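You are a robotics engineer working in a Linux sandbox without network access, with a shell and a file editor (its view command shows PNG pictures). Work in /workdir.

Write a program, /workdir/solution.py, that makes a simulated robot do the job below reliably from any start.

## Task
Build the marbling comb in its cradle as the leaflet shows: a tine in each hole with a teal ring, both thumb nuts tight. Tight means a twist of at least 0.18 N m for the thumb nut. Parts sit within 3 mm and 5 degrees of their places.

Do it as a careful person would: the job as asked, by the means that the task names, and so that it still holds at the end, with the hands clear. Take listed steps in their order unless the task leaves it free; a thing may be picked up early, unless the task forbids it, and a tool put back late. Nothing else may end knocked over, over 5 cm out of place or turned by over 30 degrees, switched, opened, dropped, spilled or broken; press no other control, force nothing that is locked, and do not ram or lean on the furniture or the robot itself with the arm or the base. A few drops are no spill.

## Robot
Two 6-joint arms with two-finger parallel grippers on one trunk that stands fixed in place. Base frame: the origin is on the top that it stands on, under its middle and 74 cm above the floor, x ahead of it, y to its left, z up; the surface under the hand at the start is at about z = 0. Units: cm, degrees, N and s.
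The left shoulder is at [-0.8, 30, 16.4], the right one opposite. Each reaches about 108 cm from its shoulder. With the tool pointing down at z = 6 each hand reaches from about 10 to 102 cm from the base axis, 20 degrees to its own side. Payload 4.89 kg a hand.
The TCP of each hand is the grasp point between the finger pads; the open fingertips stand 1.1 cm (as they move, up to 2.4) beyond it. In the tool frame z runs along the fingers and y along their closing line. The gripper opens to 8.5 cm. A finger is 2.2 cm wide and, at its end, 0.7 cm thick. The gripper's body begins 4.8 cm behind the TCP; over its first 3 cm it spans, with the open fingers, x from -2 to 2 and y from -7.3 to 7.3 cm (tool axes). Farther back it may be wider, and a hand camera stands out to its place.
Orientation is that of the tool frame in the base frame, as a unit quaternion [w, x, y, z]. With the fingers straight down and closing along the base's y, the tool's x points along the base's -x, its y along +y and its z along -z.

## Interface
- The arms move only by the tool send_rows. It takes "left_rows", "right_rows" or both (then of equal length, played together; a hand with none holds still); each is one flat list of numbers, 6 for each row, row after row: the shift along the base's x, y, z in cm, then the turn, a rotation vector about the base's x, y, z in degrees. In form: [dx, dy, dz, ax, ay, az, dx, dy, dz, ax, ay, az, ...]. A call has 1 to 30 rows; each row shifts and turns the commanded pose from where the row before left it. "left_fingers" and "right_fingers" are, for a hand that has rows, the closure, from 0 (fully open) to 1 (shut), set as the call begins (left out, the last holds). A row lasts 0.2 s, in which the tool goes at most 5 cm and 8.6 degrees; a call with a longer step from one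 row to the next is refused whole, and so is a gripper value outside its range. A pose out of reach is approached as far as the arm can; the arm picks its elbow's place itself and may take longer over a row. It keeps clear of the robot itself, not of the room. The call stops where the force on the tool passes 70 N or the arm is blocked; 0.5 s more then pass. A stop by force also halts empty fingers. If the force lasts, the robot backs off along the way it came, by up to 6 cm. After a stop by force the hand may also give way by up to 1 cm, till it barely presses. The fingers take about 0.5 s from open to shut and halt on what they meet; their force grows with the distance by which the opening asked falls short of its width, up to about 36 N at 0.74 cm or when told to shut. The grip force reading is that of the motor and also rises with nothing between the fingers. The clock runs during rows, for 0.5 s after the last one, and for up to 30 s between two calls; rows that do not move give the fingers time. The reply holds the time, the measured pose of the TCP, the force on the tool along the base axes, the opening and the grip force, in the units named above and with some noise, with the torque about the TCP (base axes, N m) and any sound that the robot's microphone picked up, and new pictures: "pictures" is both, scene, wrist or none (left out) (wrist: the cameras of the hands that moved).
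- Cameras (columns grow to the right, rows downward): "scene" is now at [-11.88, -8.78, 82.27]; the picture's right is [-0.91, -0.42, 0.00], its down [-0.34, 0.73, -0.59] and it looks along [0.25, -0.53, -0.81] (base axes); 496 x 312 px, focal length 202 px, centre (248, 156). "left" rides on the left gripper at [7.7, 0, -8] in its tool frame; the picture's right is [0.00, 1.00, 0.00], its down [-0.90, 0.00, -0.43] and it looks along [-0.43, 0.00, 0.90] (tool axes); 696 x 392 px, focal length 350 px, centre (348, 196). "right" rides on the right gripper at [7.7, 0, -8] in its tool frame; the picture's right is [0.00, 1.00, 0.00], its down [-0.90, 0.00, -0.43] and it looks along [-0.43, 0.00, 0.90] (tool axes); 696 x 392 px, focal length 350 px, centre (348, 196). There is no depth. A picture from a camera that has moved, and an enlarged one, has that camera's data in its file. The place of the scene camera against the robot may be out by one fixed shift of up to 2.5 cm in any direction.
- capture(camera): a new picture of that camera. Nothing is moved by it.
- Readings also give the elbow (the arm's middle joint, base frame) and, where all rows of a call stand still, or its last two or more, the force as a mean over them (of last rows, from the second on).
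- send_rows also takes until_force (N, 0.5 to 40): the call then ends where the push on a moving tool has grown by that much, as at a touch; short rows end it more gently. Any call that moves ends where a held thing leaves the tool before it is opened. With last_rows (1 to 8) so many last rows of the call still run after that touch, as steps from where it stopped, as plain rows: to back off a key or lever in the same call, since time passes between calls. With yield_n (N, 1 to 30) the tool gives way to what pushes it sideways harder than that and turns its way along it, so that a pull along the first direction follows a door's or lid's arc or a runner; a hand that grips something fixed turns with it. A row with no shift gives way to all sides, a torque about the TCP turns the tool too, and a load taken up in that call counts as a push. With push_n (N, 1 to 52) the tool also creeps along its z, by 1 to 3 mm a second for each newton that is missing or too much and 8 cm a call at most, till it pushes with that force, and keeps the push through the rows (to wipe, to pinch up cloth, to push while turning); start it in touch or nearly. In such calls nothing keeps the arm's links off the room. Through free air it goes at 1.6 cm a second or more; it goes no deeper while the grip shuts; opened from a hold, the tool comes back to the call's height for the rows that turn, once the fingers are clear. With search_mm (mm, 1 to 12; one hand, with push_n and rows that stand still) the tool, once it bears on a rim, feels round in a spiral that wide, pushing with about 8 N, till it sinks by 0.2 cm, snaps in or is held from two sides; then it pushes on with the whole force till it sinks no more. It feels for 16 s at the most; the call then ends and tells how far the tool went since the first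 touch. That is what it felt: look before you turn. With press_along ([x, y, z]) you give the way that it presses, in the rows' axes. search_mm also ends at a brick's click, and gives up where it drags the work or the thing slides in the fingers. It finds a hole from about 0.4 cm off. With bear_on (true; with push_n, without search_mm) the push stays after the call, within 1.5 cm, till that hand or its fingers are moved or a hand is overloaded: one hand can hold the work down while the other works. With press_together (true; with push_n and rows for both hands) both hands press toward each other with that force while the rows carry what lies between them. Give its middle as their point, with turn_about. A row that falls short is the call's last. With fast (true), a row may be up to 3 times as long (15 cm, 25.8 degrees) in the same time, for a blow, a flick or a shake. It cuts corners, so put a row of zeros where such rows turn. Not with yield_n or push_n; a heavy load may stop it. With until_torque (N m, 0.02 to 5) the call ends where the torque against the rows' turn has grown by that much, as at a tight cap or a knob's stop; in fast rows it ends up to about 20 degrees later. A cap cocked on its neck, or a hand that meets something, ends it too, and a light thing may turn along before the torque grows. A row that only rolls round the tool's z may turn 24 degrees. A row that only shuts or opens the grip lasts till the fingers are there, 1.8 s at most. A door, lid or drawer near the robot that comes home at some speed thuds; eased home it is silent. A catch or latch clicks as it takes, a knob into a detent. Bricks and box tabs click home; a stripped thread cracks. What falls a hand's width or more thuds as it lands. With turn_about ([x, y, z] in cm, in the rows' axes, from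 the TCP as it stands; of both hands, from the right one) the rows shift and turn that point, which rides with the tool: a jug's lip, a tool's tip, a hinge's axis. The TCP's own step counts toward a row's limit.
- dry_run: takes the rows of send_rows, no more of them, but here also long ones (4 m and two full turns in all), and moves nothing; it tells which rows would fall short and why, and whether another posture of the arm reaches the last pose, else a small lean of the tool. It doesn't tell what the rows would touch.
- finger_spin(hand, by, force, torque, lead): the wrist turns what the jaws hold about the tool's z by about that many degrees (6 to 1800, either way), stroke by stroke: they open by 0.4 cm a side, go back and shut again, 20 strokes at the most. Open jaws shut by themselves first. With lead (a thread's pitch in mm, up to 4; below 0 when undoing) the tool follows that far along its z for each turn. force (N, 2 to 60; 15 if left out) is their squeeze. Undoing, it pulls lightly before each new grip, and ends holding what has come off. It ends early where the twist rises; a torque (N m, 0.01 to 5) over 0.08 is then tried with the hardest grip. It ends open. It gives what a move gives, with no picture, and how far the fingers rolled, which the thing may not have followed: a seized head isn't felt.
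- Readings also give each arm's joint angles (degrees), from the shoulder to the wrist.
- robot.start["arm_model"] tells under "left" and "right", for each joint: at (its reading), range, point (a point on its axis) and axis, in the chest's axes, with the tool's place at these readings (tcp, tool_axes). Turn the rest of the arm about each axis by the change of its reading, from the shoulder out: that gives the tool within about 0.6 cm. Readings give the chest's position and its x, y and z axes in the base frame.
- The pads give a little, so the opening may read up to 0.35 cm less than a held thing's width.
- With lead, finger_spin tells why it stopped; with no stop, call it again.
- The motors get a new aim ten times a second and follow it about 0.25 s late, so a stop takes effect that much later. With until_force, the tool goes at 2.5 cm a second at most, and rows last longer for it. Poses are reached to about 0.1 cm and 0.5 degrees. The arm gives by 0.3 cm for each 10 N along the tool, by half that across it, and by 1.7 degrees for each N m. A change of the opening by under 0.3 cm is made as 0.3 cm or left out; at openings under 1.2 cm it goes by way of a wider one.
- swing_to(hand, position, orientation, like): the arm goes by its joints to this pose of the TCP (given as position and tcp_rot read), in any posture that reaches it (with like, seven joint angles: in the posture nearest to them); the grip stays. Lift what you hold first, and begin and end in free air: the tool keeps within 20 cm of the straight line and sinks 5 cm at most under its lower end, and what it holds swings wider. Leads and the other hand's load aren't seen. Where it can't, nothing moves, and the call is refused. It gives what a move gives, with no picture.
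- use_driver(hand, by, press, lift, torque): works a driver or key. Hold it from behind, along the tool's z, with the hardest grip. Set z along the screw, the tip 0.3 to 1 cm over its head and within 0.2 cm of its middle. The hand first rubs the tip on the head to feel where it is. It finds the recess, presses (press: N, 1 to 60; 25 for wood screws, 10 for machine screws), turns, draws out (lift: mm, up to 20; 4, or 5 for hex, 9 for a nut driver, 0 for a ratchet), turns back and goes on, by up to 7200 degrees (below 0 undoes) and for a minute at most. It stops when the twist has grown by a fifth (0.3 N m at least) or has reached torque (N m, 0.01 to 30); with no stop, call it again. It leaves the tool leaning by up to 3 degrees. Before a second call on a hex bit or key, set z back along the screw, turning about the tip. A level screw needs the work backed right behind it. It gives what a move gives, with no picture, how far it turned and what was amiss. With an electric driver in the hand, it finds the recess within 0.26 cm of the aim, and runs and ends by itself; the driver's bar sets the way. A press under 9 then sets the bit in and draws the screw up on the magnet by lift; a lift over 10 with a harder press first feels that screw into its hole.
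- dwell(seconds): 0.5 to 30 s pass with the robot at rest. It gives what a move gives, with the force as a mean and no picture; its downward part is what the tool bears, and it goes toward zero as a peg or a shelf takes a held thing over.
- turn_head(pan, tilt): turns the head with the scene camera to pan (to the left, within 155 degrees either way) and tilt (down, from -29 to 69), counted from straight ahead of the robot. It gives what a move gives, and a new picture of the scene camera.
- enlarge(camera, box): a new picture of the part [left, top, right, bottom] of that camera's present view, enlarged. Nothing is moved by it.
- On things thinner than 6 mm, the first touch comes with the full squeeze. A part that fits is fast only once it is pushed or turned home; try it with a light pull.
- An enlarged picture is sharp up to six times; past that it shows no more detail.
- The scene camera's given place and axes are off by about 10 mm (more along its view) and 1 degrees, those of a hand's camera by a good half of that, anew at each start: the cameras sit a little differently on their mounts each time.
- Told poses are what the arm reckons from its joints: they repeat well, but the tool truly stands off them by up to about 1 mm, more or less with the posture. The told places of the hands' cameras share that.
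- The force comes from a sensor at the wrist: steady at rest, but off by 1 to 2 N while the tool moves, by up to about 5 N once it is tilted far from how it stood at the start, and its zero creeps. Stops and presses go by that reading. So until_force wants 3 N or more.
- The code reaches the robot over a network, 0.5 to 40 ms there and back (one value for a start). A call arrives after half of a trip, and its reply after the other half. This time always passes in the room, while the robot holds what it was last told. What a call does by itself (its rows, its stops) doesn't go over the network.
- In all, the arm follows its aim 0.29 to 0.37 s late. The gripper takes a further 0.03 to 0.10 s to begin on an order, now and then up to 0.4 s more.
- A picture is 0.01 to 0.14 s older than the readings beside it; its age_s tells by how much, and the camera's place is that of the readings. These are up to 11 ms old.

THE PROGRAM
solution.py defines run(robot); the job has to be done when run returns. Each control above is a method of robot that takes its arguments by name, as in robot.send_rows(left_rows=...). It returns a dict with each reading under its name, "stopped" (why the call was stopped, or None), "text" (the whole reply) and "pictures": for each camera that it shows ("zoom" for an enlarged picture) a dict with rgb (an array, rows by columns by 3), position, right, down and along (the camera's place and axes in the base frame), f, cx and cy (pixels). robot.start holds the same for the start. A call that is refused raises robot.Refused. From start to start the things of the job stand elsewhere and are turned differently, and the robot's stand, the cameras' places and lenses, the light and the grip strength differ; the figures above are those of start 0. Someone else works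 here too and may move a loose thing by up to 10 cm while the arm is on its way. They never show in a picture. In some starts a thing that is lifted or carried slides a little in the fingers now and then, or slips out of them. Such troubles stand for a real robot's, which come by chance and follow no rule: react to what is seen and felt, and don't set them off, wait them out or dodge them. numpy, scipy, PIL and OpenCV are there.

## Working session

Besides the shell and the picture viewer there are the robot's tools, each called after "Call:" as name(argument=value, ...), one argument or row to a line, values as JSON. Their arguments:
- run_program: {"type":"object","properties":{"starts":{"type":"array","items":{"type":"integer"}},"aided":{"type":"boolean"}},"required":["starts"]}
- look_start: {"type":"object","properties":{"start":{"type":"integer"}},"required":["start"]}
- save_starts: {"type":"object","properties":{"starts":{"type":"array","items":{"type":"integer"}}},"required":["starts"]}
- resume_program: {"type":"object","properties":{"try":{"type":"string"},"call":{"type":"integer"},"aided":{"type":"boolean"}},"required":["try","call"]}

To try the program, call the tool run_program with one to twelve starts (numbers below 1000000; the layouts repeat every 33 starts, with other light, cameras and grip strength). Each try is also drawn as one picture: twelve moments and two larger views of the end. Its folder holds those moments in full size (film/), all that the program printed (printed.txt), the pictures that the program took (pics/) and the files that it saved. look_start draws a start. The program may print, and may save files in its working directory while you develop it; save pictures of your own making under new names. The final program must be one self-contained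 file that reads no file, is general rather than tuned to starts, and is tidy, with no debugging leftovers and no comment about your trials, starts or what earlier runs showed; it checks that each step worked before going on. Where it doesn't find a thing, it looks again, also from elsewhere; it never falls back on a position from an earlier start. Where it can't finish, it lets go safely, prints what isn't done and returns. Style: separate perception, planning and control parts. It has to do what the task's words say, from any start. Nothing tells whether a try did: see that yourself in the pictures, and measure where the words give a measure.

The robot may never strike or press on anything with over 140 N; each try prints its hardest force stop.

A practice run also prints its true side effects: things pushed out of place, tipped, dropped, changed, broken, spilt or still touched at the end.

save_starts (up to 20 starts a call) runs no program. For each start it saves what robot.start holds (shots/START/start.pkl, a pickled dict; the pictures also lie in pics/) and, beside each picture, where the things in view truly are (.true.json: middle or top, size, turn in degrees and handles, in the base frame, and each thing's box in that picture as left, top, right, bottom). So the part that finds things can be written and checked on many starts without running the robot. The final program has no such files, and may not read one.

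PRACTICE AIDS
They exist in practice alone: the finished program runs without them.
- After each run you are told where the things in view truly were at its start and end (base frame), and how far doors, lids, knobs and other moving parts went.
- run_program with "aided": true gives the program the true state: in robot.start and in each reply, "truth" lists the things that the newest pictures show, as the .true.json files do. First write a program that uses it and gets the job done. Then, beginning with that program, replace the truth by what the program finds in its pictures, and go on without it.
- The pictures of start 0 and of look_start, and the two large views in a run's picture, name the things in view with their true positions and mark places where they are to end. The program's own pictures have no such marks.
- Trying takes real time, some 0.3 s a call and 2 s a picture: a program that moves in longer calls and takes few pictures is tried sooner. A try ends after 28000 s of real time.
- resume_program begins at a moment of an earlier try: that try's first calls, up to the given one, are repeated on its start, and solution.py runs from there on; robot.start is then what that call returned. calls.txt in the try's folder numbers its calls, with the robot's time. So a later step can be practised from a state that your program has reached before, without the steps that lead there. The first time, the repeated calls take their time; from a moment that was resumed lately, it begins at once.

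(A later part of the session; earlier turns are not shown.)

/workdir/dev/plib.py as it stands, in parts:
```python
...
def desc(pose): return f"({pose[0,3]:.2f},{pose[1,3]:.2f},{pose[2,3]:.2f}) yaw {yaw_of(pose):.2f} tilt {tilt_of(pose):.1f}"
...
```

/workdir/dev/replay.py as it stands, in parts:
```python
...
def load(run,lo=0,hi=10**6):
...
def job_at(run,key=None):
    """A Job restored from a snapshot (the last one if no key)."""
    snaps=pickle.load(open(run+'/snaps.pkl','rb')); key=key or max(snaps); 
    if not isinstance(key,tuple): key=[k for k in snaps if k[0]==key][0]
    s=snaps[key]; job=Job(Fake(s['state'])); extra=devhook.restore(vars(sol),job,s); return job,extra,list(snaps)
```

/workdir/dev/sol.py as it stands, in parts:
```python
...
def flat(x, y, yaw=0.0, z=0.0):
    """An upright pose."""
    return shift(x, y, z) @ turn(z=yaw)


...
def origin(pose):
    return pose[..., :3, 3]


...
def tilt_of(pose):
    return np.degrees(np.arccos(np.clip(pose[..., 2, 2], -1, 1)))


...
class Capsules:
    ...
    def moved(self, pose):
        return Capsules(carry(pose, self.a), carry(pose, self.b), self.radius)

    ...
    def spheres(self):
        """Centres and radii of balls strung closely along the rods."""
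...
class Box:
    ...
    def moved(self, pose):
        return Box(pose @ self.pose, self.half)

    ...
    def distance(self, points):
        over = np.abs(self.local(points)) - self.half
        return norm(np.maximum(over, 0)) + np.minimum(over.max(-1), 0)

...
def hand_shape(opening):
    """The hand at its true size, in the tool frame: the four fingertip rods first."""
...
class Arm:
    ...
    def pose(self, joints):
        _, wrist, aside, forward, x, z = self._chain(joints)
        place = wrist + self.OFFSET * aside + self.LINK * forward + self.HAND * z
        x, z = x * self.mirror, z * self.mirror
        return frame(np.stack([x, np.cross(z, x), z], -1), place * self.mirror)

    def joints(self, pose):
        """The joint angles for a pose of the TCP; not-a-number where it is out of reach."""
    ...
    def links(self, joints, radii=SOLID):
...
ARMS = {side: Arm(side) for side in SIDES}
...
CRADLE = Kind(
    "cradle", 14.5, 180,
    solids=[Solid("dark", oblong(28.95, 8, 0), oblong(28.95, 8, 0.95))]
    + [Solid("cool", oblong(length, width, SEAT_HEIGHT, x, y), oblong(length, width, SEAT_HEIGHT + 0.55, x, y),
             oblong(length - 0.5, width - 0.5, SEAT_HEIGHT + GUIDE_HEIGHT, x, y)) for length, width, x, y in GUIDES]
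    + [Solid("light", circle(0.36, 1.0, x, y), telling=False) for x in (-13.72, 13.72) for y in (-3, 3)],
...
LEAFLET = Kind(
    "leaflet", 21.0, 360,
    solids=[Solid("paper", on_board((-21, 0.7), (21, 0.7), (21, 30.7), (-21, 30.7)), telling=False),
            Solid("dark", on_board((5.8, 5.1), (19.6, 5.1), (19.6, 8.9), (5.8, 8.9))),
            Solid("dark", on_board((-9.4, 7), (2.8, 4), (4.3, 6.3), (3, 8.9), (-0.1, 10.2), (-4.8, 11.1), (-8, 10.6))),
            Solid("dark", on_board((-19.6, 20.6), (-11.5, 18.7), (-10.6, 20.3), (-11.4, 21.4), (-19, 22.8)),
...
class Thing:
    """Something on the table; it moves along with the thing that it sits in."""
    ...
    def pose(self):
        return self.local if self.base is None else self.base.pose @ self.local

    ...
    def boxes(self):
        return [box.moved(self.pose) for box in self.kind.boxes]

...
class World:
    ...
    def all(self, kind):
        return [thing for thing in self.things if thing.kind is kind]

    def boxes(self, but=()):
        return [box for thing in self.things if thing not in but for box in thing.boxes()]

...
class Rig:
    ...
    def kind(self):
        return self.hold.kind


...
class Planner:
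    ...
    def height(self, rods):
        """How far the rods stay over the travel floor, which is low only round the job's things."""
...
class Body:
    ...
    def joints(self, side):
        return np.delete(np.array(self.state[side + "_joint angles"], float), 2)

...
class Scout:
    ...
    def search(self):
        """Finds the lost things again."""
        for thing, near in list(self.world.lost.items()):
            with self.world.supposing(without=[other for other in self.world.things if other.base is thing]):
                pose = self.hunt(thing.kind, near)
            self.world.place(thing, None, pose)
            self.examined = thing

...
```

```bash
cd /workdir/dev; grep -n "carry\|drag\|Trying\|failed\|located\|lead \|no way" ../runs/069_start579/trace.txt | cut -c1-180; awk '/send_rows l/' ../runs/069_start579/trace.txt | python3 -c "
import sys,re
for l in sys.stdin:
    p=[float(x) for x in re.search(r' p\[(.*?)\]',l).group(1).split()]
    F=[float(x) for x in re.search(r' F\[(.*?)\]',l).group(1).split()]
    if p[1]>8 or p[0]>42: print(l.strip()[:190])"
```

```text
61:## 138 carry handle bar right 0 7.1 [ 25.9 -60.3   0. ] [ 34. -60.   0.]
98:## 174 carry thumb nut right 0 4.0 [ 17.1 -75.3   0. ] [ 30. -34.   0.]
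138:## 208 carry tine right 0 8.0 [ 27.1 -77.1   0.4] [ 27.4 -23.4   0.1]
184:## 250 carry tine right 0 9.2 [ 25.9 -73.4   0.4] [  9.4 -30.6   0.1]
231:## 296 carry tine right 0 10.6 [ 24.8 -69.5   0.4] [ 10.6 -11.4   0.1]
281:## 348 carry spine left 0 3.1 [ 13.7 -20.2   0. ] [ 20.5 -41.    4.8]
322:## 389 carry tine left 0 0.6 [ 19.1 -10.5   0.4] [ 21.4 -36.5   1.4]
364:## 425 carry tine left 0 0.7 [18.8 -6.4  0.4] [ 19.6 -33.5   1.4]
407:## 464 carry tine left 0 0.8 [18.7 -2.4  0.4] [ 21.4 -42.5   1.4]
428:## Trying again, as the part slipped from the left hand.
438:##    lead [ 26.1 -17.8   0.7] 0.71
450:##    located [ 26.   -18.09   0.74] 83.5
454:## 514 carry tine left 0 3.1 [ 20.8 -18.8   0.1] [ 21.4 -42.5   1.4]
630:## 666 carry tine left 0 3.5 [  9.1 -30.4   0.1] [ 19.6 -39.5   1.4]
673:## 706 carry tine left 0 3.7 [ 11.1 -12.1   0.1] [ 19.6 -45.5   1.4]
716:## 749 carry tine right 0 3.9 [ 27.4 -23.4   0.1] [ 21.4 -48.5   1.4]
778:## 804 carry handle bar left 0 3.9 [ 34. -60.   0.] [ 20.5 -41.    7.2]
816:## 840 carry thumb nut left 0 0.7 [ 29.9 -34.    0. ] [ 20.5 -30.6   9. ]
857:## 870 carry thumb nut left 0 1.9 [ 30.4 -41.1   0. ] [ 20.5 -51.4   9. ]
869:## Trying again, as the part slipped from the left hand.
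875:##    lead [ 32.6 -37.7   0.7] 0.81
885:##    located [ 32.72 -37.83   0.7 ] 180.0
889:## 930 carry thumb nut left 1 6.0 [ 32.7 -37.8   1.4] [34.8  0.4  1.3]
919:## 963 carry thumb nut left 0 4.2 [34.9  0.4  1.3] [ 20.5 -51.4   9. ]
25 50.3 send_rows l n8 d[6.7 18.75 -0.0 0.38 -0.57 -30.04]  p[29.7 21.04 39.46] F[-0.8 1.0 -1.3] T[-0.08 -0.08 0.02] o8.52 g0.1
34 72.1 send_rows l n15 d[14.16 45.96 -1.92 9.32 -5.69 -89.5]  p[44.01 28.58 36.68] F[-0.1 0.0 -1.0] T[0.0 -0.02 -0.01] o8.52 g0.0
51 127.2 send_rows l n17 d[31.8 47.74 16.85 4.86 8.28 59.79]  p[44.02 28.59 36.64] F[-0.6 -0.3 -1.2] T[0.05 -0.08 -0.01] o8.52 g0.1
213 342.5 send_rows l n1 d[0.0 0.0 0.0 0.0 0.0 0.0] {'left_fingers': 0.34} p[44.03 28.58 36.64] F[-0.8 -0.3 -1.4] T[0.04 -0.14 -0.02] o5.64 g0.0
522 741.4 send_rows l n22 d[18.14 68.06 21.46 55.23 12.14 125.64]  p[44.04 28.61 36.72] F[-0.2 -0.1 -0.7] T[0.02 -0.06 0.0] o2.36 g0.1
559 797.4 send_rows l n1 d[0.0 0.0 0.0 0.0 0.0 0.0] {'left_fingers': 0.51} p[44.05 28.6 36.71] F[-0.5 -0.1 -0.8] T[0.03 -0.11 0.01] o4.24 g0.1
665 956.5 send_rows l n9 d[7.25 4.11 3.4 0.0 0.0 0.0]  p[43.22 5.17 5.6] F[-6.5 -2.4 0.3] T[0.1 -0.39 0.12] o3.8 g0.0
1156 1849.8 send_rows l n21 d[28.99 66.49 12.94 2.97 9.49 30.19]  p[44.1 28.55 36.72] F[-0.6 -0.3 -0.3] T[0.05 -0.1 0.01] o3.84 g0.0
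```

```bash
cd /workdir/dev; tail -90 ../runs/069_start588/trace.txt | grep -v "dry_run$" | cut -c1-200
```

```text
##    lowered 0.0 0.0 3.44 [ 1.2 -0.9  1.2]
404 537.9 send_rows r n3 d[0.0 0.0 1.5 0.0 0.0 0.0]  p[21.03 -38.02 14.22] F[1.3 -0.7 -0.6] T[0.08 0.21 -0.13] o1.21 g27.0 
405 538.7 send_rows r n1 d[-0.13 -0.11 0.05 -0.6 -0.03 0.55]  p[20.87 -38.15 14.33] F[1.3 -0.5 -0.1] T[0.09 0.18 -0.11] o1.21 g26.7 
406 539.5 send_rows r n1 d[0.03 0.02 -0.06 0.13 -0.04 -0.03]  p[20.88 -38.15 14.33] F[1.5 -0.4 -0.1] T[0.06 0.22 -0.13] o1.21 g26.8 
407 540.4 send_rows r n1 d[0.02 0.02 -0.06 0.13 -0.04 -0.03]  p[20.98 -38.06 14.21] F[1.4 -0.6 -0.3] T[0.07 0.22 -0.13] o1.21 g26.5 
408 540.4 capture
409 540.4 enlarge
##    held 0.86 0.9 [ 0.07 -0.01 -0.04  0.08  0.37 -0.05]
##    base 1.0 0.67 [ 0.01  0.03  0.01  0.   -0.    0.01]
410 541.7 send_rows r n1 d[-0.09 -0.07 0.06 -0.19 0.15 -0.02]  p[20.87 -38.15 14.29] F[1.5 -0.6 0.4] T[0.13 0.18 -0.12] o1.21 g26.7 
411 542.5 send_rows r n1 d[0.02 0.02 -0.02 -0.23 0.25 -0.03]  p[20.88 -38.15 14.28] F[1.2 -0.7 0.5] T[0.13 0.15 -0.13] o1.21 g26.5 
412 543.3 send_rows r n1 d[0.01 0.02 -0.01 0.22 -0.19 0.03]  p[20.87 -38.15 14.18] F[1.1 -0.9 0.3] T[0.14 0.14 -0.12] o1.21 g26.9 
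413 549.3 send_rows r n27 d[0.02 0.02 -4.86 -0.23 0.25 -0.03] {'until_force': 4.0} p[20.93 -38.12 9.42] F[1.2 -0.2 0.5] T[0.08 0.15 -0.07] o1.21 g26.3 
##    lowered 0.16 0.0 0.1 [ 1.2 -0.2  0.5]
414 550.3 send_rows r n1 d[0.0 0.0 0.0 0.0 0.0 0.0] {'right_fingers': 0.72} p[20.93 -38.12 9.42] F[1.2 0.0 0.3] T[0.06 0.17 -0.06] o2.36 g0.1 
415 552.7 send_rows r n9 d[3.59 3.6 7.43 0.0 0.0 0.0]  p[24.53 -34.51 16.77] F[0.9 -0.7 0.2] T[0.11 0.11 -0.11] o2.36 g0.0 
416 552.7 capture
##    base 1.0 0.66 [ 0.12  0.11 -0.03 -0.12  0.25  0.06]
##    tine? 0.73 0.98 0.3
418 555.4 send_rows r n7 d[0.45 -1.21 3.98 14.45 -18.76 -15.11]  p[24.92 -35.68 20.78] F[0.0 0.3 0.3] T[-0.04 0.01 0.0] o2.36 g0.0 
419 555.4 capture
##    base 0.95 0.79 [ 0.17  0.09  0.07  0.04  0.14 -0.06]
##    tine? 0.42 0.99 0.25
##    base 0.95 0.79 [ 0.17  0.09  0.08  0.02  0.13 -0.06]
##    tine? 0.58 0.98 0.24
##    base 0.95 0.79 [ 0.17  0.09  0.07  0.01  0.14 -0.05]
##    tine? 0.75 1.0 0.3
##    base 0.95 0.79 [ 0.17  0.09  0.08 -0.    0.13 -0.04]
##    tine? 0.92 0.99 0.28
##    base 0.95 0.79 [ 0.18  0.09  0.07 -0.01  0.14 -0.03]
##    tine? 0.77 1.0 0.33
##    base 0.95 0.79 [ 0.18  0.09  0.07 -0.02  0.13 -0.02]
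##    tine? 1.0 1.0 0.3
421 563.5 send_rows r n30 d[-38.57 25.32 14.16 10.95 9.61 231.37]  p[-13.68 -10.43 34.95] F[0.8 0.8 0.0] T[-0.11 0.1 -0.02] o2.36 g0.1 
422 565.5 send_rows r n7 d[-10.98 -5.39 1.73 0.45 1.43 37.7]  p[-24.64 -15.82 36.7] F[0.1 0.8 -0.1] T[-0.12 0.01 0.0] o2.36 g0.0 
423 566.5 send_rows l n1 d[0.0 0.0 0.0 0.0 0.0 0.0] {'left_fingers': 0.51} p[44.06 28.58 36.73] F[-0.3 -0.9 0.2] T[0.13 -0.07 0.0] o4.23 g0.0 
426 571.0 send_rows l n19 d[-11.4 -61.87 -23.75 -9.51 -8.54 -92.22]  p[32.59 -33.29 12.98] F[0.3 0.5 0.8] T[-0.04 0.06 0.01] o4.23 g0.1 
## 571 carry handle bar left 0 1.8 [ 32.4 -39.    0. ] [ 20.5 -41.    7.2]
427 571.0 capture
##    refit handle bar 0.0 0.88 [0. 0. 0. 0. 0. 0.]
## Trying again, as the handle bar is not where it was.
428 572.0 send_rows l n1 d[0.0 0.0 0.0 0.0 0.0 0.0] {'left_fingers': 0.51} p[32.59 -33.29 12.97] F[0.2 0.6 0.8] T[-0.05 0.04 0.02] o4.23 g0.2 
429 574.4 send_rows l n9 d[0.09 1.87 8.8 0.0 0.0 0.0]  p[32.78 -31.42 21.81] F[0.2 -0.6 0.1] T[0.09 0.02 0.0] o4.23 g0.1 
431 578.9 send_rows l n14 d[3.72 10.63 9.78 17.39 -17.16 -86.02]  p[36.4 -20.77 31.58] F[-0.8 -0.3 0.6] T[0.05 -0.11 0.0] o4.23 g0.1 
432 578.9 capture
434 585.3 send_rows l n18 d[-11.51 -0.03 -3.49 -22.45 11.7 118.0]  p[24.99 -20.77 28.14] F[-0.8 -0.7 1.3] T[0.14 -0.1 0.05] o4.23 g0.1 
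435 585.3 capture
437 591.8 send_rows l n19 d[2.68 -16.04 3.91 40.03 -28.84 -112.91]  p[27.62 -36.85 32.02] F[-1.5 0.2 0.1] T[-0.03 -0.14 0.01] o4.23 g0.0 
438 591.8 capture
440 599.7 send_rows l n26 d[16.43 65.45 4.65 -34.83 10.92 176.4]  p[44.07 28.63 36.67] F[0.0 -0.2 -0.3] T[0.04 -0.03 0.0] o4.23 g0.1 
442 604.6 send_rows r n21 d[6.55 -24.98 -8.61 11.33 -12.5 -119.02]  p[-18.04 -40.8 28.09] F[-0.8 1.5 -0.2] T[-0.21 -0.14 -0.02] o2.36 g0.0 
443 604.6 capture
445 611.5 send_rows r n21 d[-6.59 25.05 8.58 -11.38 12.1 119.14]  p[-24.69 -15.76 36.65] F[-0.4 0.4 0.1] T[-0.05 -0.07 0.01] o2.36 g0.0 
447 617.4 send_rows l n26 d[19.92 -36.91 -5.08 11.37 -6.11 -179.35]  p[64.01 -8.34 31.59] F[-0.8 -0.9 0.4] T[0.13 -0.08 0.02] o4.23 g0.1 
448 617.4 capture
450 625.2 send_rows l n26 d[-35.44 -19.95 0.46 27.99 38.85 173.88]  p[28.62 -28.22 32.04] F[0.5 -0.7 0.4] T[0.1 0.0 -0.02] o4.23 g0.0 
451 625.2 capture
##    lead [ 31.  -61.    3.4] 0.63
453 630.5 send_rows l n17 d[15.43 56.82 4.63 -0.28 -25.35 2.08]  p[44.03 28.56 36.69] F[-0.2 -0.5 -0.1] T[0.06 -0.05 0.0] o4.23 g0.3 
455 637.4 send_rows r n28 d[62.91 -41.58 -16.2 -22.14 12.82 -62.85]  p[38.17 -57.36 20.47] F[0.8 0.2 0.2] T[0.02 0.13 -0.03] o2.36 g0.0 
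456 637.4 capture
457 637.4 enlarge
459 640.8 send_rows r n7 d[-0.67 -3.27 -2.81 0.03 0.27 -30.12]  p[37.51 -60.6 17.63] F[0.9 -0.3 0.8] T[0.07 0.11 -0.06] o2.36 g0.2 
460 640.8 capture
461 640.8 enlarge
##    laid 1.27 0 1.27 0 False 0.99 0.99
##    located [ 29.48 -63.12   0.6 ] 0.0
## A step failed, as no hand can carry the handle bar.
## A step failed, as no hand can carry the handle bar.
## A step failed, as no hand can carry the handle bar.
## A step failed, as no hand can carry the handle bar.
463 677.3 send_rows r n29 d[-62.14 44.85 19.04 15.9 -16.68 92.23]  p[-24.59 -15.74 36.66] F[0.0 1.4 0.1] T[-0.2 -0.01 0.01] o2.36 g0.1 
## Not done: lay the handle bar, start the nuts, tighten the nuts.
## END 677.3 cpu 140
```

```bash
cd /workdir/dev; grep -n "carry\|drag\|Trying\|failed\|located\|lead \|no way\|mount" ../runs/069_start588/trace.txt | cut -c1-180; cat parts/45_stock.py; cat > t72.py <<'E'
from replay import *
import sys
job,extra,keys=job_at(sys.argv[1]); job,extra,keys=job_at(sys.argv[1],min(keys))
for t in job.world.things: print(t.kind.name,desc(t.pose),t.base and t.base.kind.name)
E
python3 t72.py ../runs/069_start588
```

```text
14:##    mount right [ 0.33 -0.97  0.89  0.36  0.2   0.13] 0.085
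18:##    mount right [ 0.31 -1.01  0.89  0.31  0.22  0.14] 0.041
25:##    mount left [-0.42  0.09  0.49  0.46 -0.53 -0.17] 0.072
29:##    mount left [-0.39 -0.03  0.45  0.3  -0.55 -0.18] 0.047
37:## 91 carry tine right 0 7.0 [ 33.9 -81.9   0.4] [ 25.4 -17.4   0.1]
89:## 133 carry tine right 0 7.3 [ 32.3 -78.2   0.4] [ 20.7 -22.    0.1]
140:## 176 carry tine right 0 7.6 [ 30.6 -74.5   0.4] [ 35.4 -17.4   0.1]
188:## 218 carry spine left 0 3.2 [ 32.5 -38.9   0. ] [ 20.5 -41.    4.8]
234:## 260 carry tine left 0 0.8 [ 15.  -10.1   0.4] [ 21.3 -36.4   1.4]
279:## 298 carry tine left 0 0.7 [17.6 -7.2  0.4] [ 19.5 -33.5   1.4]
321:## 334 carry tine left 0 0.9 [20.2 -4.   0.4] [ 21.4 -42.4   1.4]
366:## 373 carry tine left 0 3.4 [ 20.8 -22.    0.1] [ 19.6 -45.5   1.4]
471:## 458 carry tine left 0 3.7 [ 25.3 -17.1   0.1] [ 21.4 -48.4   1.4]
529:## 512 carry tine right 0 3.8 [ 35.4 -17.3   0.1] [ 19.6 -39.5   1.4]
604:## 571 carry handle bar left 0 1.8 [ 32.4 -39.    0. ] [ 20.5 -41.    7.2]
607:## Trying again, as the handle bar is not where it was.
632:##    lead [ 31.  -61.    3.4] 0.63
644:##    located [ 29.48 -63.12   0.6 ] 0.0
645:## A step failed, as no hand can carry the handle bar.
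646:## A step failed, as no hand can carry the handle bar.
647:## A step failed, as no hand can carry the handle bar.
648:## A step failed, as no hand can carry the handle bar.
def spot(view, kind, freedom=ON_TABLE):
    """Fits of the things of that kind that a picture shows standing on the table."""
    error = np.clip(kind.size / 5, 0.6, 1.2 + kind.size / 30)
    fits = [fit([view], kind, guess, error, freedom) for guess, _ in Painting(view, kind, ()).proposals()]
    return sorted([f for f in fits if f.worth > 0], key=lambda f: -f.worth)


def same_place(kind, one, other, distance):
    turned = (yaw_of(one) - yaw_of(other) + kind.period / 2) % kind.period - kind.period / 2 if kind.period else 0
    axis = [(0, 0, 0), kind.middle(np.eye(4))]
    return norm(carry(one, axis) - carry(other, axis)).max() < distance and abs(turned) < 4 * distance


def in_conflict(kind, pose, view, things):
    """Whether what a picture shows at that pose lies in one of the things, or is drawn on the leaflet."""
    middle = kind.middle(pose)
    return any(box.distance(middle) < 0.3 or (thing.kind is LEAFLET and box.blocks(origin(view.pose), middle))
               for thing in things for box in thing.boxes())


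def within(points, corners, margin):
    """Whether each point lies, as seen from above, within that margin of the corners' hull."""
    sides = ConvexHull(corners[:, :2]).equations
    return (points[:, :2] @ sides[:, :2].T + sides[:, 2]).max(1) < margin


class Stock:
    """Gathers what a number of pictures show into one list of things, and finds the cameras' mounts from them."""

    def __init__(self):
        self.views, self.sightings, self.evidence = [], {kind: [] for kind in WANTED}, {}

    def add(self, view):
        self.views.append(view)
        for kind, sightings in self.sightings.items():
            sightings += spot(view, kind, UNCALIBRATED)

    def is_new(self, sighting):
        """Whether it shows none of the things so far; close to its like, that takes a picture that shows both."""
        kind, view = sighting.kind, sighting.traces[0].view
        return not in_conflict(kind, sighting.pose, view, self.evidence) and all(
            any(f is not sighting and f.traces[0].view is view for f in fits) for thing, fits in self.evidence.items()
            if thing.kind is kind and same_place(kind, thing.pose, sighting.pose, 6))

    def things(self):
        """For each kind as many things as are wanted, the best attested ones."""
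        self.evidence = {}
        for kind, count in WANTED.items():
            for _ in range(count):
                free = [f for f in self.sightings[kind] if self.is_new(f)]
                groups = [[f] + [g for g in free if g is not f and same_place(kind, f.pose, g.pose, 2.8)]
                          for f in sorted(free, key=lambda f: -f.worth)]
                best = max(groups, key=lambda group: sum(f.worth for f in group), default=[])
                if sum(f.worth for f in best) > LEAST_WORTH:
                    pose = best[0].pose
                    self.evidence[Thing(kind, flat(*origin(pose)[:2], yaw_of(pose) * (kind.period > 0)))] = best
        return list(self.evidence)

    def hints(self):
        """Points of things that are still wanted and that some picture hints at."""
        lacking = [kind for kind, count in WANTED.items() if sum(t.kind is kind for t in self.evidence) < count]
        hints = [(f.worth, carry(f.pose, kind.marks[0].points)) for kind in lacking for f in self.sightings[kind]
                 if self.is_new(f)]
        return [points for _, points in sorted(hints, key=lambda hint: -hint[0])]

    def bare_table(self):
        """Points, 1 cm apart, at which the pictures show nothing unknown: among the job's things, and also round them.

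        Other work may lie round them, so there most pictures have to show bare table, and with room to spare.
        """
        boxes = [thing.boxes()[0] for thing in self.evidence if thing.kind is not LEAFLET]
        screens = [box for thing in self.evidence for box in thing.boxes()]
        corners, all_corners = (np.concatenate([carry(box.pose, oblong(*2 * box.half[:2], 0)) for box in these])
                                for these in (boxes, screens))
        xs, ys = (np.arange(np.floor(axis.min()) - SURROUND, axis.max() + SURROUND) for axis in corners.T[:2])
        cells = dots(xs, ys, 0)
        seen = np.array([view.sees(cells, screens) for view in self.views])
        plain = seen & np.array([view.sample(view.paint("grey") * (np.abs(view.light) < 0.35), view.project(cells))
                                 > 0.5 for view in self.views])
        away = np.min([box.distance(cells) for box in screens], 0)
        among = within(cells, corners, 3) & ((away < 1.5) | plain.any(0))
        unknown = ((away > 3) & (plain.sum(0) <= 0.5 * seen.sum(0))).reshape(len(xs), -1)
        roomy = distance_transform_edt(~binary_opening(unknown, np.ones((2, 2)))).ravel() > 3
        on_table = within(cells, np.array([*all_corners, *(arm.foot for arm in ARMS.values())]), 0)
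        return cells[among], cells[among | (roomy & on_table & (away < SURROUND))]

    def calibrate(self, mounts):
        """Adjusts the mounts and the things till all sightings agree; gives each hand's remaining doubt in cm."""
        things = [thing for thing in self.evidence if thing.kind is not LEAFLET]
        starts = [thing.pose for thing in things]
        seen = [(k, f.traces[0], SIDES.index(f.traces[0].view.side), turn(z=180 * np.round(
            (yaw_of(f.pose) - yaw_of(thing.pose)) / 180) if thing.kind.period else yaw_of(f.pose)))
                for k, thing in enumerate(things) for f in self.evidence[thing]]

        def unpack(x):
            moves = x[12:].reshape(-1, 3) * ON_TABLE[[0, 1, 5]] * [[1, 1, t.kind.period > 0] for t in things]
            return x[:12].reshape(2, 6) * MOUNT_ERROR, starts @ flat(*moves.T)

        x = np.zeros(12 + 3 * len(things))
        for noise in (8.0, 2.5, 0.7):
            def misfits(x):
                offsets, poses = unpack(x)
                return np.concatenate([t.misfit(poses[k] @ turned, offsets[side])[t.found] / noise
                                       for k, t, side, turned in seen])

            x, spread = robust_solve(misfits, x)
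        offsets, poses = unpack(x)
        for side, offset in zip(SIDES, offsets):
            mounts[side][:] = offset
        for thing, pose in zip(things, poses):
            thing.put(pose)
        return dict(zip(SIDES, norm((np.sqrt(np.diag(spread))[:12].reshape(2, 6) * MOUNT_ERROR)[:, :3])))


leaflet (55.45,-51.96,0.00) yaw -93.51 tilt 0.0 None
cradle (20.46,-40.95,0.00) yaw 90.16 tilt 0.0 None
spine (32.46,-38.94,0.00) yaw 87.71 tilt 0.0 None
tine holder (17.55,-7.02,0.00) yaw 50.46 tilt 0.0 None
tine holder (32.14,-78.30,0.00) yaw 115.55 tilt 0.0 None
handle bar (32.44,-38.98,0.00) yaw 87.78 tilt 0.0 None
thumb nut (39.79,-39.97,0.00) yaw 0.00 tilt 0.0 None
thumb nut (38.08,-7.18,0.00) yaw 0.00 tilt 0.0 None
tine (15.00,-10.10,0.40) yaw 50.46 tilt 0.0 tine holder
tine (17.55,-7.02,0.40) yaw 50.46 tilt 0.0 tine holder
tine (20.09,-3.93,0.40) yaw 50.46 tilt 0.0 tine holder
tine (33.86,-81.90,0.40) yaw 115.55 tilt 0.0 tine holder
tine (32.14,-78.30,0.40) yaw 115.55 tilt 0.0 tine holder
tine (30.41,-74.69,0.40) yaw 115.55 tilt 0.0 tine holder
```

```bash
cd /workdir/dev; head -62 ../runs/069_start579/trace.txt | grep -v "dry_run$\|capture$" | cut -c1-180; head -130 ../runs/069_start582/trace.txt | grep -v "dry_run$\|capture$" | cut -c1-130
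```

```text
4 10.7 send_rows r n26 d[-8.18 25.94 3.34 -10.8 -3.83 179.64]  p[27.68 -24.54 38.57] F[0.5 0.0 0.2] T[-0.01 0.07 -0.01] o8.52 g0.0 
7 16.8 send_rows r n7 d[4.02 -7.9 0.02 0.06 -0.18 -29.88]  p[31.71 -32.48 38.62] F[0.6 0.3 0.4] T[-0.09 0.12 -0.02] o8.52 g0.1 
10 21.8 send_rows r n5 d[-5.84 1.49 -6.81 -0.17 0.14 -0.3]  p[25.87 -30.98 31.83] F[0.5 -0.1 0.4] T[-0.01 0.1 -0.02] o8.52 g0.1 
13 29.5 send_rows r n17 d[-10.31 -52.72 6.76 0.01 -0.27 -89.91]  p[15.54 -83.65 38.57] F[0.5 0.0 0.4] T[0.0 0.08 -0.02] o8.52 g0.0 
16 33.6 send_rows r n5 d[-0.55 2.94 -6.74 0.04 0.25 0.22]  p[15.02 -80.76 31.83] F[0.0 0.3 0.3] T[-0.05 0.0 0.0] o8.52 g0.0 
19 38.2 send_rows l n9 d[-23.72 10.71 2.86 7.05 25.14 -29.21]  p[23.02 2.24 39.45] F[-1.3 0.5 -0.7] T[-0.06 -0.13 0.01] o8.52 g0.0 
22 44.8 send_rows r n11 d[34.79 -8.89 2.11 15.94 -8.92 0.26]  p[49.84 -89.6 33.96] F[0.8 -0.2 -0.3] T[0.02 0.12 0.02] o8.52 g0.0 
25 50.3 send_rows l n8 d[6.7 18.75 -0.0 0.38 -0.57 -30.04]  p[29.7 21.04 39.46] F[-0.8 1.0 -1.3] T[-0.08 -0.08 0.02] o8.52 g0.1 
28 58.1 send_rows l n22 d[0.19 -38.41 -0.87 -18.67 -33.99 145.32]  p[29.89 -17.36 38.58] F[-0.5 0.4 -0.4] T[-0.06 -0.07 -0.01] o8.52 g0.1 
31 64.2 send_rows r n11 d[12.39 15.96 -0.02 0.08 0.05 60.09]  p[62.18 -73.66 33.97] F[0.0 -1.0 0.0] T[0.12 -0.03 0.0] o8.52 g0.1 
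34 72.1 send_rows l n15 d[14.16 45.96 -1.92 9.32 -5.69 -89.5]  p[44.01 28.58 36.68] F[-0.1 0.0 -1.0] T[0.0 -0.02 -0.01] o8.52 g0.0 
36 76.4 send_rows r n18 d[-33.19 51.26 -14.18 -0.02 0.05 -0.12]  p[28.97 -22.43 19.82] F[0.9 -0.4 -0.1] T[0.05 0.12 0.04] o8.52 g0.1 
##    mount right [-0.08 -0.41 -0.24 -0.2   0.23 -0.08] 0.046
39 86.4 send_rows r n29 d[-4.29 3.98 1.63 5.63 57.39 -200.58]  p[24.68 -18.5 21.41] F[1.5 -0.8 -0.7] T[0.17 0.15 0.16] o8.52 g0.1 
##    mount right [-0.03 -0.46 -0.22 -0.25  0.2  -0.07] 0.034
42 96.3 send_rows r n30 d[-48.3 3.03 15.64 -0.67 -32.08 204.94]  p[-23.6 -15.54 37.06] F[0.2 -0.2 0.6] T[0.0 0.04 -0.01] o8.52 g0.1 
43 97.4 send_rows r n2 d[-1.01 -0.27 -0.38 0.17 -0.2 2.16]  p[-24.62 -15.78 36.7] F[0.1 0.2 0.1] T[-0.02 -0.01 0.0] o8.52 g0.1 
45 101.3 send_rows l n16 d[-19.35 -46.29 -15.1 -9.33 5.61 89.91]  p[24.62 -17.68 21.53] F[-0.6 0.0 -0.2] T[0.01 -0.07 0.0] o8.52 g0.0 
##    mount left [-0.46 -0.29 -0.53  0.02  0.45  0.47] 0.061
48 109.7 send_rows l n22 d[-12.4 -1.41 -1.74 5.39 -26.31 -148.14]  p[12.25 -19.14 19.82] F[0.5 0.5 -0.5] T[-0.07 0.08 -0.04] o8.52 g0.0 
##    mount left [-0.42 -0.14 -0.48  0.2   0.4   0.48] 0.039
51 127.2 send_rows l n17 d[31.8 47.74 16.85 4.86 8.28 59.79]  p[44.02 28.59 36.64] F[-0.6 -0.3 -1.2] T[0.05 -0.08 -0.01] o8.52 g0.1 
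52 128.3 send_rows r n1 d[0.0 0.0 0.0 0.0 0.0 0.0] {'right_fingers': 0.51} p[-24.62 -15.78 36.7] F[0.4 0.0 -0.1] T[0.01 0.05 0.0] o4.2 g0.0 
55 135.7 send_rows r n30 d[60.33 -26.2 -15.94 -0.11 0.24 -217.99]  p[35.65 -41.91 20.78] F[0.4 0.2 0.0] T[-0.05 0.06 -0.01] o4.2 g0.1 
56 138.5 send_rows r n11 d[-6.28 -17.58 -7.75 -0.0 -0.0 -69.41]  p[29.42 -59.5 13.03] F[0.6 0.3 0.3] T[-0.06 0.09 0.0] o4.2 g0.0 
## 138 carry handle bar right 0 7.1 [ 25.9 -60.3   0. ] [ 34. -60.   0.]
4 9.3 send_rows r n27 d[-1.12 25.59 5.47 15.71 6.79 179.33]  p[42.49 -20.73 33.92] F[0.4 -0.9 0.3] T[0.11 0.05 -0.01] o8.53 g0.1 
7 15.3 send_rows r n7 d[3.16 -13.46 0.03 0.04 0.05 -30.0]  p[45.67 -34.13 33.96] F[0.4 0.3 0.7] T[-0.06 0.02 0.01] o8.53 g0.1 
10 21.1 send_rows l n7 d[6.98 -7.41 0.3 -2.86 -10.42 -29.62]  p[63.0 -10.31 34.01] F[-0.6 0.6 0.1] T[-0.09 -0.06 -0.01] o8.53 g0.0
13 27.6 send_rows r n15 d[-11.93 -30.86 5.5 -39.79 -9.91 -86.68]  p[33.65 -65.02 39.48] F[1.0 0.0 -0.9] T[-0.07 0.16 -0.03] o8.53 
16 36.5 send_rows l n26 d[-25.45 5.06 -0.07 9.84 16.64 -179.26]  p[37.55 -5.21 33.99] F[0.2 -0.6 -0.7] T[0.09 0.04 0.0] o8.53 g0.1
19 46.2 send_rows l n26 d[-30.54 3.47 5.46 56.59 -11.61 170.53]  p[6.98 -1.74 39.37] F[0.8 -0.8 -1.3] T[0.14 0.17 0.0] o8.53 g0.1 
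22 52.3 send_rows r n15 d[-2.64 -4.72 -0.03 5.29 1.25 -89.78]  p[31.01 -69.73 39.43] F[1.3 0.1 1.9] T[-0.09 0.06 0.06] o8.53 g0.0 
25 57.5 send_rows l n9 d[-3.25 22.91 -5.42 -18.27 -30.68 -0.11]  p[3.77 21.06 34.0] F[0.0 -0.5 0.1] T[0.07 0.01 0.03] o8.53 g0.0 
28 65.6 send_rows l n19 d[16.51 -6.9 5.45 -22.87 36.24 115.55]  p[20.29 14.18 39.44] F[-0.4 0.4 -0.4] T[-0.08 0.0 0.02] o8.53 g0.1
31 75.5 send_rows r n30 d[-55.4 29.73 -5.48 -9.39 -27.87 39.34]  p[-24.37 -40.0 33.93] F[-0.5 0.1 -0.9] T[-0.02 -0.11 -0.01] o8.53
32 76.4 send_rows r n1 d[0.0 0.0 0.0 0.0 0.0 0.0]  p[-24.38 -40.05 33.95] F[-0.4 0.1 -0.7] T[-0.02 -0.08 -0.02] o8.53 g0.1 
35 82.8 send_rows l n15 d[-9.64 -0.08 -0.85 15.92 -12.98 -88.97]  p[10.64 14.16 38.6] F[0.2 -0.8 -0.2] T[0.1 0.04 -0.03] o8.53 g0.
38 88.8 send_rows l n11 d[-1.65 -18.64 -4.65 10.82 -18.32 58.28]  p[8.97 -4.45 33.96] F[0.8 -0.3 0.1] T[0.03 0.11 0.03] o8.53 g0.0
41 98.9 send_rows l n30 d[29.97 16.56 -0.02 -22.44 43.09 -228.12]  p[38.93 12.04 33.97] F[0.0 -0.8 -0.7] T[0.11 0.01 -0.03] o8.53 
42 100.2 send_rows l n3 d[0.65 0.81 0.01 -1.86 0.24 -6.95]  p[39.64 12.84 33.96] F[0.2 -0.5 -0.3] T[0.05 0.03 -0.02] o8.53 g0.0 
45 108.7 send_rows l n22 d[-28.02 3.85 4.63 26.15 -9.39 148.14]  p[11.59 16.66 38.61] F[0.7 -0.4 -0.1] T[0.04 0.09 0.0] o8.53 g0.0
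48 116.9 send_rows l n22 d[1.3 -16.66 -0.02 -1.93 -7.01 -150.13]  p[12.9 0.03 38.55] F[0.7 -0.3 0.1] T[0.04 0.12 0.01] o8.53 g0.0 
51 122.1 send_rows l n7 d[15.18 12.12 0.04 0.11 -0.05 0.12]  p[28.05 12.2 38.56] F[-0.4 -0.5 0.2] T[0.07 -0.05 0.0] o8.53 g0.1 
## A step failed, as not all parts were found.
56 131.1 send_rows l n14 d[6.42 -44.87 0.89 -4.62 -17.3 -29.94]  p[34.51 -32.8 39.46] F[-0.2 0.6 0.9] T[-0.04 0.07 -0.03] o8.53 g0
59 137.8 send_rows l n12 d[25.19 29.24 -0.87 0.4 18.82 59.39]  p[59.71 -3.46 38.59] F[-0.1 -0.7 0.3] T[0.08 -0.02 0.01] o8.53 g0.1
62 142.7 send_rows l n12 d[-32.6 -25.07 -7.3 0.11 -0.25 -29.71]  p[27.06 -28.6 31.27] F[0.2 -0.3 0.4] T[0.04 0.05 0.0] o8.53 g0.0 
##    no way True [ -36.  -27.  113.  109.  100. -158.]
##    no way True [ -65.   32.   48.   70.   86. -156.]
##    no way True [-51. -33. 115. 106.  81. 161.]
##    no way True [ -74.   17.   70.   80.   82. -135.]
##    no way True [ -27.  -18.  105.   99.  113. -119.]
##    no way True [-48. -28. 115.  97.  92.  12.]
##    no way True [-94.   5.  75.  55.  92.  -3.]
##    no way True [-82.  18.  68.  76.  94. 159.]
##    no way True [-86.   4.  76.  57. 101. -24.]
65 175.8 send_rows l n12 d[33.83 20.6 7.32 0.01 0.41 -0.23]  p[60.93 -7.94 38.65] F[0.4 -0.1 0.7] T[0.0 0.07 -0.01] o8.53 g0.1 
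68 186.7 send_rows r n30 d[80.69 3.87 20.84 0.04 -0.16 -146.94]  p[56.32 -36.21 54.72] F[0.7 0.3 0.6] T[-0.06 0.08 0.0] o8.53 g0.2
69 190.0 send_rows r n13 d[12.07 -39.82 -20.84 -0.07 -0.0 -33.03]  p[68.36 -76.02 33.97] F[0.8 0.4 0.7] T[-0.08 0.09 0.02] o8.53 g
72 196.5 send_rows r n19 d[-43.94 -8.11 -1.56 50.09 -18.47 111.2]  p[24.43 -84.11 32.42] F[0.7 -0.7 2.1] T[-0.05 0.01 0.0] o8.53 g
75 200.9 send_rows l n8 d[-12.25 8.39 -4.7 -4.68 17.66 29.5]  p[48.65 0.38 33.92] F[0.4 -0.3 -0.1] T[0.03 0.08 -0.02] o8.53 g0.1 
78 210.0 send_rows r n26 d[-6.26 14.45 1.54 -39.68 41.15 -170.56]  p[18.18 -69.69 33.96] F[-0.2 -0.3 1.0] T[0.02 -0.05 0.0] o8.53 
81 218.1 send_rows l n22 d[-41.19 -0.38 5.53 50.07 26.16 140.86]  p[7.44 0.08 39.44] F[1.4 -0.6 -0.8] T[0.06 0.24 -0.04] o8.53 g0.
84 224.8 send_rows l n19 d[37.67 8.22 -5.49 -41.41 -33.3 -110.97]  p[45.12 8.27 33.98] F[0.1 -0.6 0.0] T[0.05 0.05 -0.02] o8.53 g0
87 229.6 send_rows l n3 d[-1.15 1.09 -0.03 -0.14 -0.18 -0.11]  p[43.99 9.39 33.98] F[0.5 -0.8 -0.2] T[0.1 0.1 -0.03] o8.53 g0.0 
90 235.7 send_rows l n11 d[-20.6 0.14 -0.03 -0.08 -1.38 59.84]  p[23.45 9.5 33.9] F[0.4 -0.7 0.2] T[0.11 0.07 0.0] o8.53 g0.0 
93 242.1 send_rows l n11 d[-2.41 -9.53 4.69 10.62 17.86 59.13]  p[21.01 -0.05 38.63] F[0.8 -0.1 -0.1] T[0.01 0.14 -0.02] o8.53 g0.
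96 249.8 send_rows l n18 d[33.18 -6.3 -4.68 -23.38 -11.78 -118.42]  p[54.18 -6.34 33.92] F[0.0 -0.5 0.0] T[0.04 0.01 -0.01] o8.53 
99 257.0 send_rows l n18 d[-45.74 -1.36 4.67 0.41 -22.41 -118.44]  p[8.45 -7.77 38.58] F[0.9 -1.0 -0.2] T[0.14 0.14 -0.02] o8.53 g
102 266.3 send_rows r n29 d[28.83 43.95 5.49 41.65 -29.54 202.07]  p[46.99 -25.7 39.37] F[0.8 -0.5 1.5] T[0.0 -0.01 0.02] o8.53 g0
## A step failed, as not all parts were found.
107 274.9 send_rows r n8 d[0.02 -24.04 0.08 -0.08 0.27 0.34]  p[47.0 -49.76 39.44] F[0.8 0.2 1.5] T[-0.08 0.01 0.05] o8.53 g0.1 
110 284.6 send_rows l n30 d[3.84 4.22 0.02 14.41 13.86 209.09]  p[12.25 -3.47 38.64] F[0.0 -1.3 -0.2] T[0.18 0.01 -0.02] o8.53 g0.
113 296.2 send_rows r n29 d[-71.64 33.99 -2.77 0.04 -24.36 150.04]  p[-24.69 -15.69 36.67] F[0.4 0.4 -0.1] T[-0.04 0.04 0.0] o8.53
115 298.5 send_rows l n8 d[9.29 -7.69 -17.06 0.09 -0.13 0.21]  p[21.57 -11.13 21.54] F[0.2 -1.0 0.3] T[0.13 0.03 0.0] o8.53 g0.1 
##    mount left [-0.04  0.34 -0.8  -0.09 -0.31  0.16] 0.081
118 306.4 send_rows l n18 d[13.97 -8.21 0.04 -4.1 -2.47 119.68]  p[35.54 -19.36 21.6] F[-0.9 -0.7 0.1] T[0.09 -0.1 0.01] o8.53 g0.
```

```bash
cd /workdir/dev; cat > t73.py <<'E'
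from replay import *
for run in sorted(glob.glob('/workdir/runs/06[5679]_start*')):
    first,log=pickle.load(open(run+'/states.pkl','rb'))
    try: job,extra,keys=job_at(run); job,extra,keys=job_at(run,min(keys))
    except Exception as e: continue
    W,P=job.world,job.planner
    if not W.all(CRADLE): continue
    cy=W.all(CRADLE)[0].pose[1,3]
    if cy>0: continue
    other=Thing(LEAFLET,flat(52.4,cy+86,-90))
    out=[]
    for c,cam,st in log:
        if c!='capture' or cam=='scene': continue
        job.body.state=st; j=job.body.joints(cam); arm=ARMS[cam]
        rods=arm.links(j)[arm.WRIST]+hand_shape(4).moved(arm.pose(j))
        cs,rs=rods.spheres(); gap=min((b.distance(cs)-rs).min() for b in other.boxes())
        h=P.height(arm.links(j)[arm.WRIST])+7
        out.append((h,gap,st['time'],*origin(arm.pose(j)),180-tilt_of(arm.pose(j)),cam=='left'))
    out=np.array(out); k=out[:,0].argmin(); m=out[:,1].argmin()
    print(run[-12:],(out[:,0]<0).sum(),len(out),out[k].round(),out[m].round())
E
python3 t73.py
```

```text
065_start496 0 140 [  9.  15. 686.  27. -23.   6.  49.   1.] [ 12.  14. 684.  27. -20.   8.  50.   1.]
065_start497 0 133 [ 10.  17. 506.  38. -31.   6.  50.   1.] [ 12.  14. 504.  38. -28.   8.  49.   1.]
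065_start498 0 118 [ 10.  39. 185.  38. -17.   4.  52.   0.] [ 13.   9. 537.  40. -22.   8.  49.   1.]
065_start499 0 81 [ 16.  49. 398.  31. -51.   7.  32.   1.] [ 19.  21. 370.  32.  -2.   8.   0.   1.]
065_start500 0 108 [ 10.  15. 422.  28. -25.   6.  49.   1.] [ 10.  14. 420.  29. -22.   8.  50.   1.]
065_start501 0 102 [  9.  11. 412.  30. -18.   8.  49.   1.] [ 10.  11. 414.  30. -21.   6.  49.   1.]
065_start502 0 82 [ 15. 105. 375.  17. -76.   8.  42.   0.] [ 22.  21. 450.  39. -20.  11.  22.   1.]
065_start503 0 108 [ 10.  38. 160.  25. -13.   4.  50.   0.] [ 14.  19. 459.  23.  -4.   8.  50.   0.]
065_start504 0 88 [ 10.  83. 480.  66. -64.  21.  25.   0.] [32. 21.  0. 47. -1. 27.  0.  1.]
065_start505 0 106 [  9.  19. 428.  33. -32.   6.  49.   1.] [ 14.  12. 385.  29. -16.   8.  50.   1.]
065_start506 3 118 [-11.  11. 524.  30. -11.   6.  49.   1.] [-11.  11. 524.  30. -11.   6.  49.   1.]
065_start507 2 111 [ -3.   7. 455.  38. -19.   6.  49.   1.] [ -3.   7. 455.  38. -19.   6.  49.   1.]
066_start508 0 111 [ 10.  15. 516.  29. -25.   6.  49.   1.] [ 12.  14. 514.  29. -22.   8.  50.   1.]
066_start509 0 131 [  1.   7. 449.  38. -24.   8.  49.   1.] [  1.   7. 449.  38. -24.   8.  49.   1.]
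066_start510 0 84 [ 16.  72.  87.  36. -46.   4.  10.   0.] [ 18.  19. 440.  33. -13.  11.  22.   1.]
066_start511 0 118 [  9.  36. 568.  36. -49.   6.  50.   1.] [ 12.  10. 490.  25.  -8.   8.  50.   1.]
066_start512 0 113 [  4.  60. 282.  -1. -24.   9.  50.   0.] [ 16.  18. 572.  32. -10.   9.  12.   1.]
066_start513 0 116 [  5.  40. 199.  39. -30.   9.  49.   0.] [24. 22.  0. 47. -4. 26.  0.  1.]
066_start514 0 111 [ 10.  35. 177.  25. -15.   4.  51.   0.] [27. 21.  0. 56. -6. 31.  0.  1.]
066_start515 0 85 [  2.  14. 439.  34. -27.   8.  50.   1.] [  2.  14. 439.  34. -27.   8.  50.   1.]
066_start516 0 131 [ 10.  38. 279.  28. -23.   4.  50.   0.] [ 15.  18. 539.  15. -19.   8.  50.   1.]
066_start517 0 108 [  9.  23. 435.  32. -17.   6.  49.   1.] [ 24.  22. 358.  33.  -8.  13.   0.   1.]
066_start519 0 128 [  8.  16. 652.  34. -28.   8.  49.   1.] [ 10.  14. 694.  30. -24.   8.  50.   1.]
067_start520 0 129 [ 10.  42. 298.  25. -22.   4.  51.   0.] [26. 19. 73. 41. -8. 20. 11.  1.]
067_start521 0 109 [ 10.  39. 305.  35. -29.   4.  51.   0.] [28. 21.  0. 56. -1. 32.  0.  1.]
067_start522 0 107 [  8.   9. 542.  40. -22.   8.  50.   1.] [  8.   9. 542.  40. -22.   8.  50.   1.]
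067_start523 0 128 [ 12.  51. 657.  30. -28.   6.  49.   0.] [29. 22.  0. 56. -1. 33.  0.  1.]
067_start524 2 130 [ -2.   9. 574.  34. -22.   6.  50.   1.] [ -1.   7. 572.  36. -19.   8.  50.   1.]
067_start525 0 118 [ 10.  43. 218.  33. -39.   4.  50.   0.] [ 14.  10. 494.  36. -23.   8.  49.   1.]
067_start526 0 111 [  9.  34. 241.  21. -15.   4.  53.   0.] [23. 20.  0. 47. -4. 27.  0.  1.]
067_start527 0 131 [  6.  11. 564.  31. -16.   8.  50.   1.] [  7.  11. 566.  30. -19.   6.  49.   1.]
067_start528 0 125 [  9.  14. 507.  30. -29.   6.  49.   1.] [ 11.  13. 505.  30. -26.   8.  50.   1.]
067_start537 0 110 [  4.   9. 457.  39. -16.   8.  49.   1.] [  4.   9. 457.  39. -16.   8.  49.   1.]
067_start543 0 10 [34. 32.  0. 47. -9. 32.  0.  1.] [34. 32.  0. 47. -9. 32.  0.  1.]
067_start548 1 120 [-11.   4. 304.  41.   4.   8.  60.   0.] [-11.   4. 304.  41.   4.   8.  60.   0.]
069_start543 0 88 [ 16.  69. 118.  36. -46.   4.  10.   0.] [ 16.  19. 519.  32. -14.   8.  22.   1.]
069_start561 0 127 [  1.  11. 540.  35. -30.   6.  49.   1.] [  2.   9. 538.  36. -27.   8.  49.   1.]
069_start564 0 125 [ 10.  35. 260.  40. -33.   4.  50.   0.] [ 14.  11. 555.  42. -26.   8.  50.   1.]
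069_start567 0 106 [  7.  11. 492.  35. -24.   6.  49.   1.] [  7.   9. 490.  36. -21.   8.  50.   1.]
069_start570 0 122 [ 10.  42. 208.  35. -21.   4.  51.   0.] [ 22.  22. 768.  34. -24.  12.  26.   1.]
069_start573 0 102 [  9.  21. 471.  30. -33.   6.  50.   1.] [ 14.  13. 425.  29. -16.   8.  49.   1.]
069_start576 0 110 [ 11.  74. 293.  36. -47.   4.  47.   0.] [ 17.  19. 798.  32. -14.   8.  22.   1.]
069_start579 1 140 [-15.  -6. 956.  43.   5.   6.  68.   1.] [-15.  -6. 956.  43.   5.   6.  68.   1.]
069_start582 0 160 [ 10.  41. 606.  17. -13.   4.  52.   0.] [ 31.  16. 225.  45.   8.  34.  10.   1.]
069_start585 0 109 [ 10.  45. 275.  30. -41.   4.  52.   0.] [ 19.  18. 634.  44. -14.   8.   0.   1.]
069_start588 0 89 [ 10.  42. 110.  31. -21.   4.  50.   0.] [ 12.  25. 375.  31. -22.   6.  50.   1.]
069_start591 0 113 [ 10.  31. 279.  30. -27.   4.  51.   0.] [ 14.  10. 496.  34. -22.   8.  50.   1.]
```

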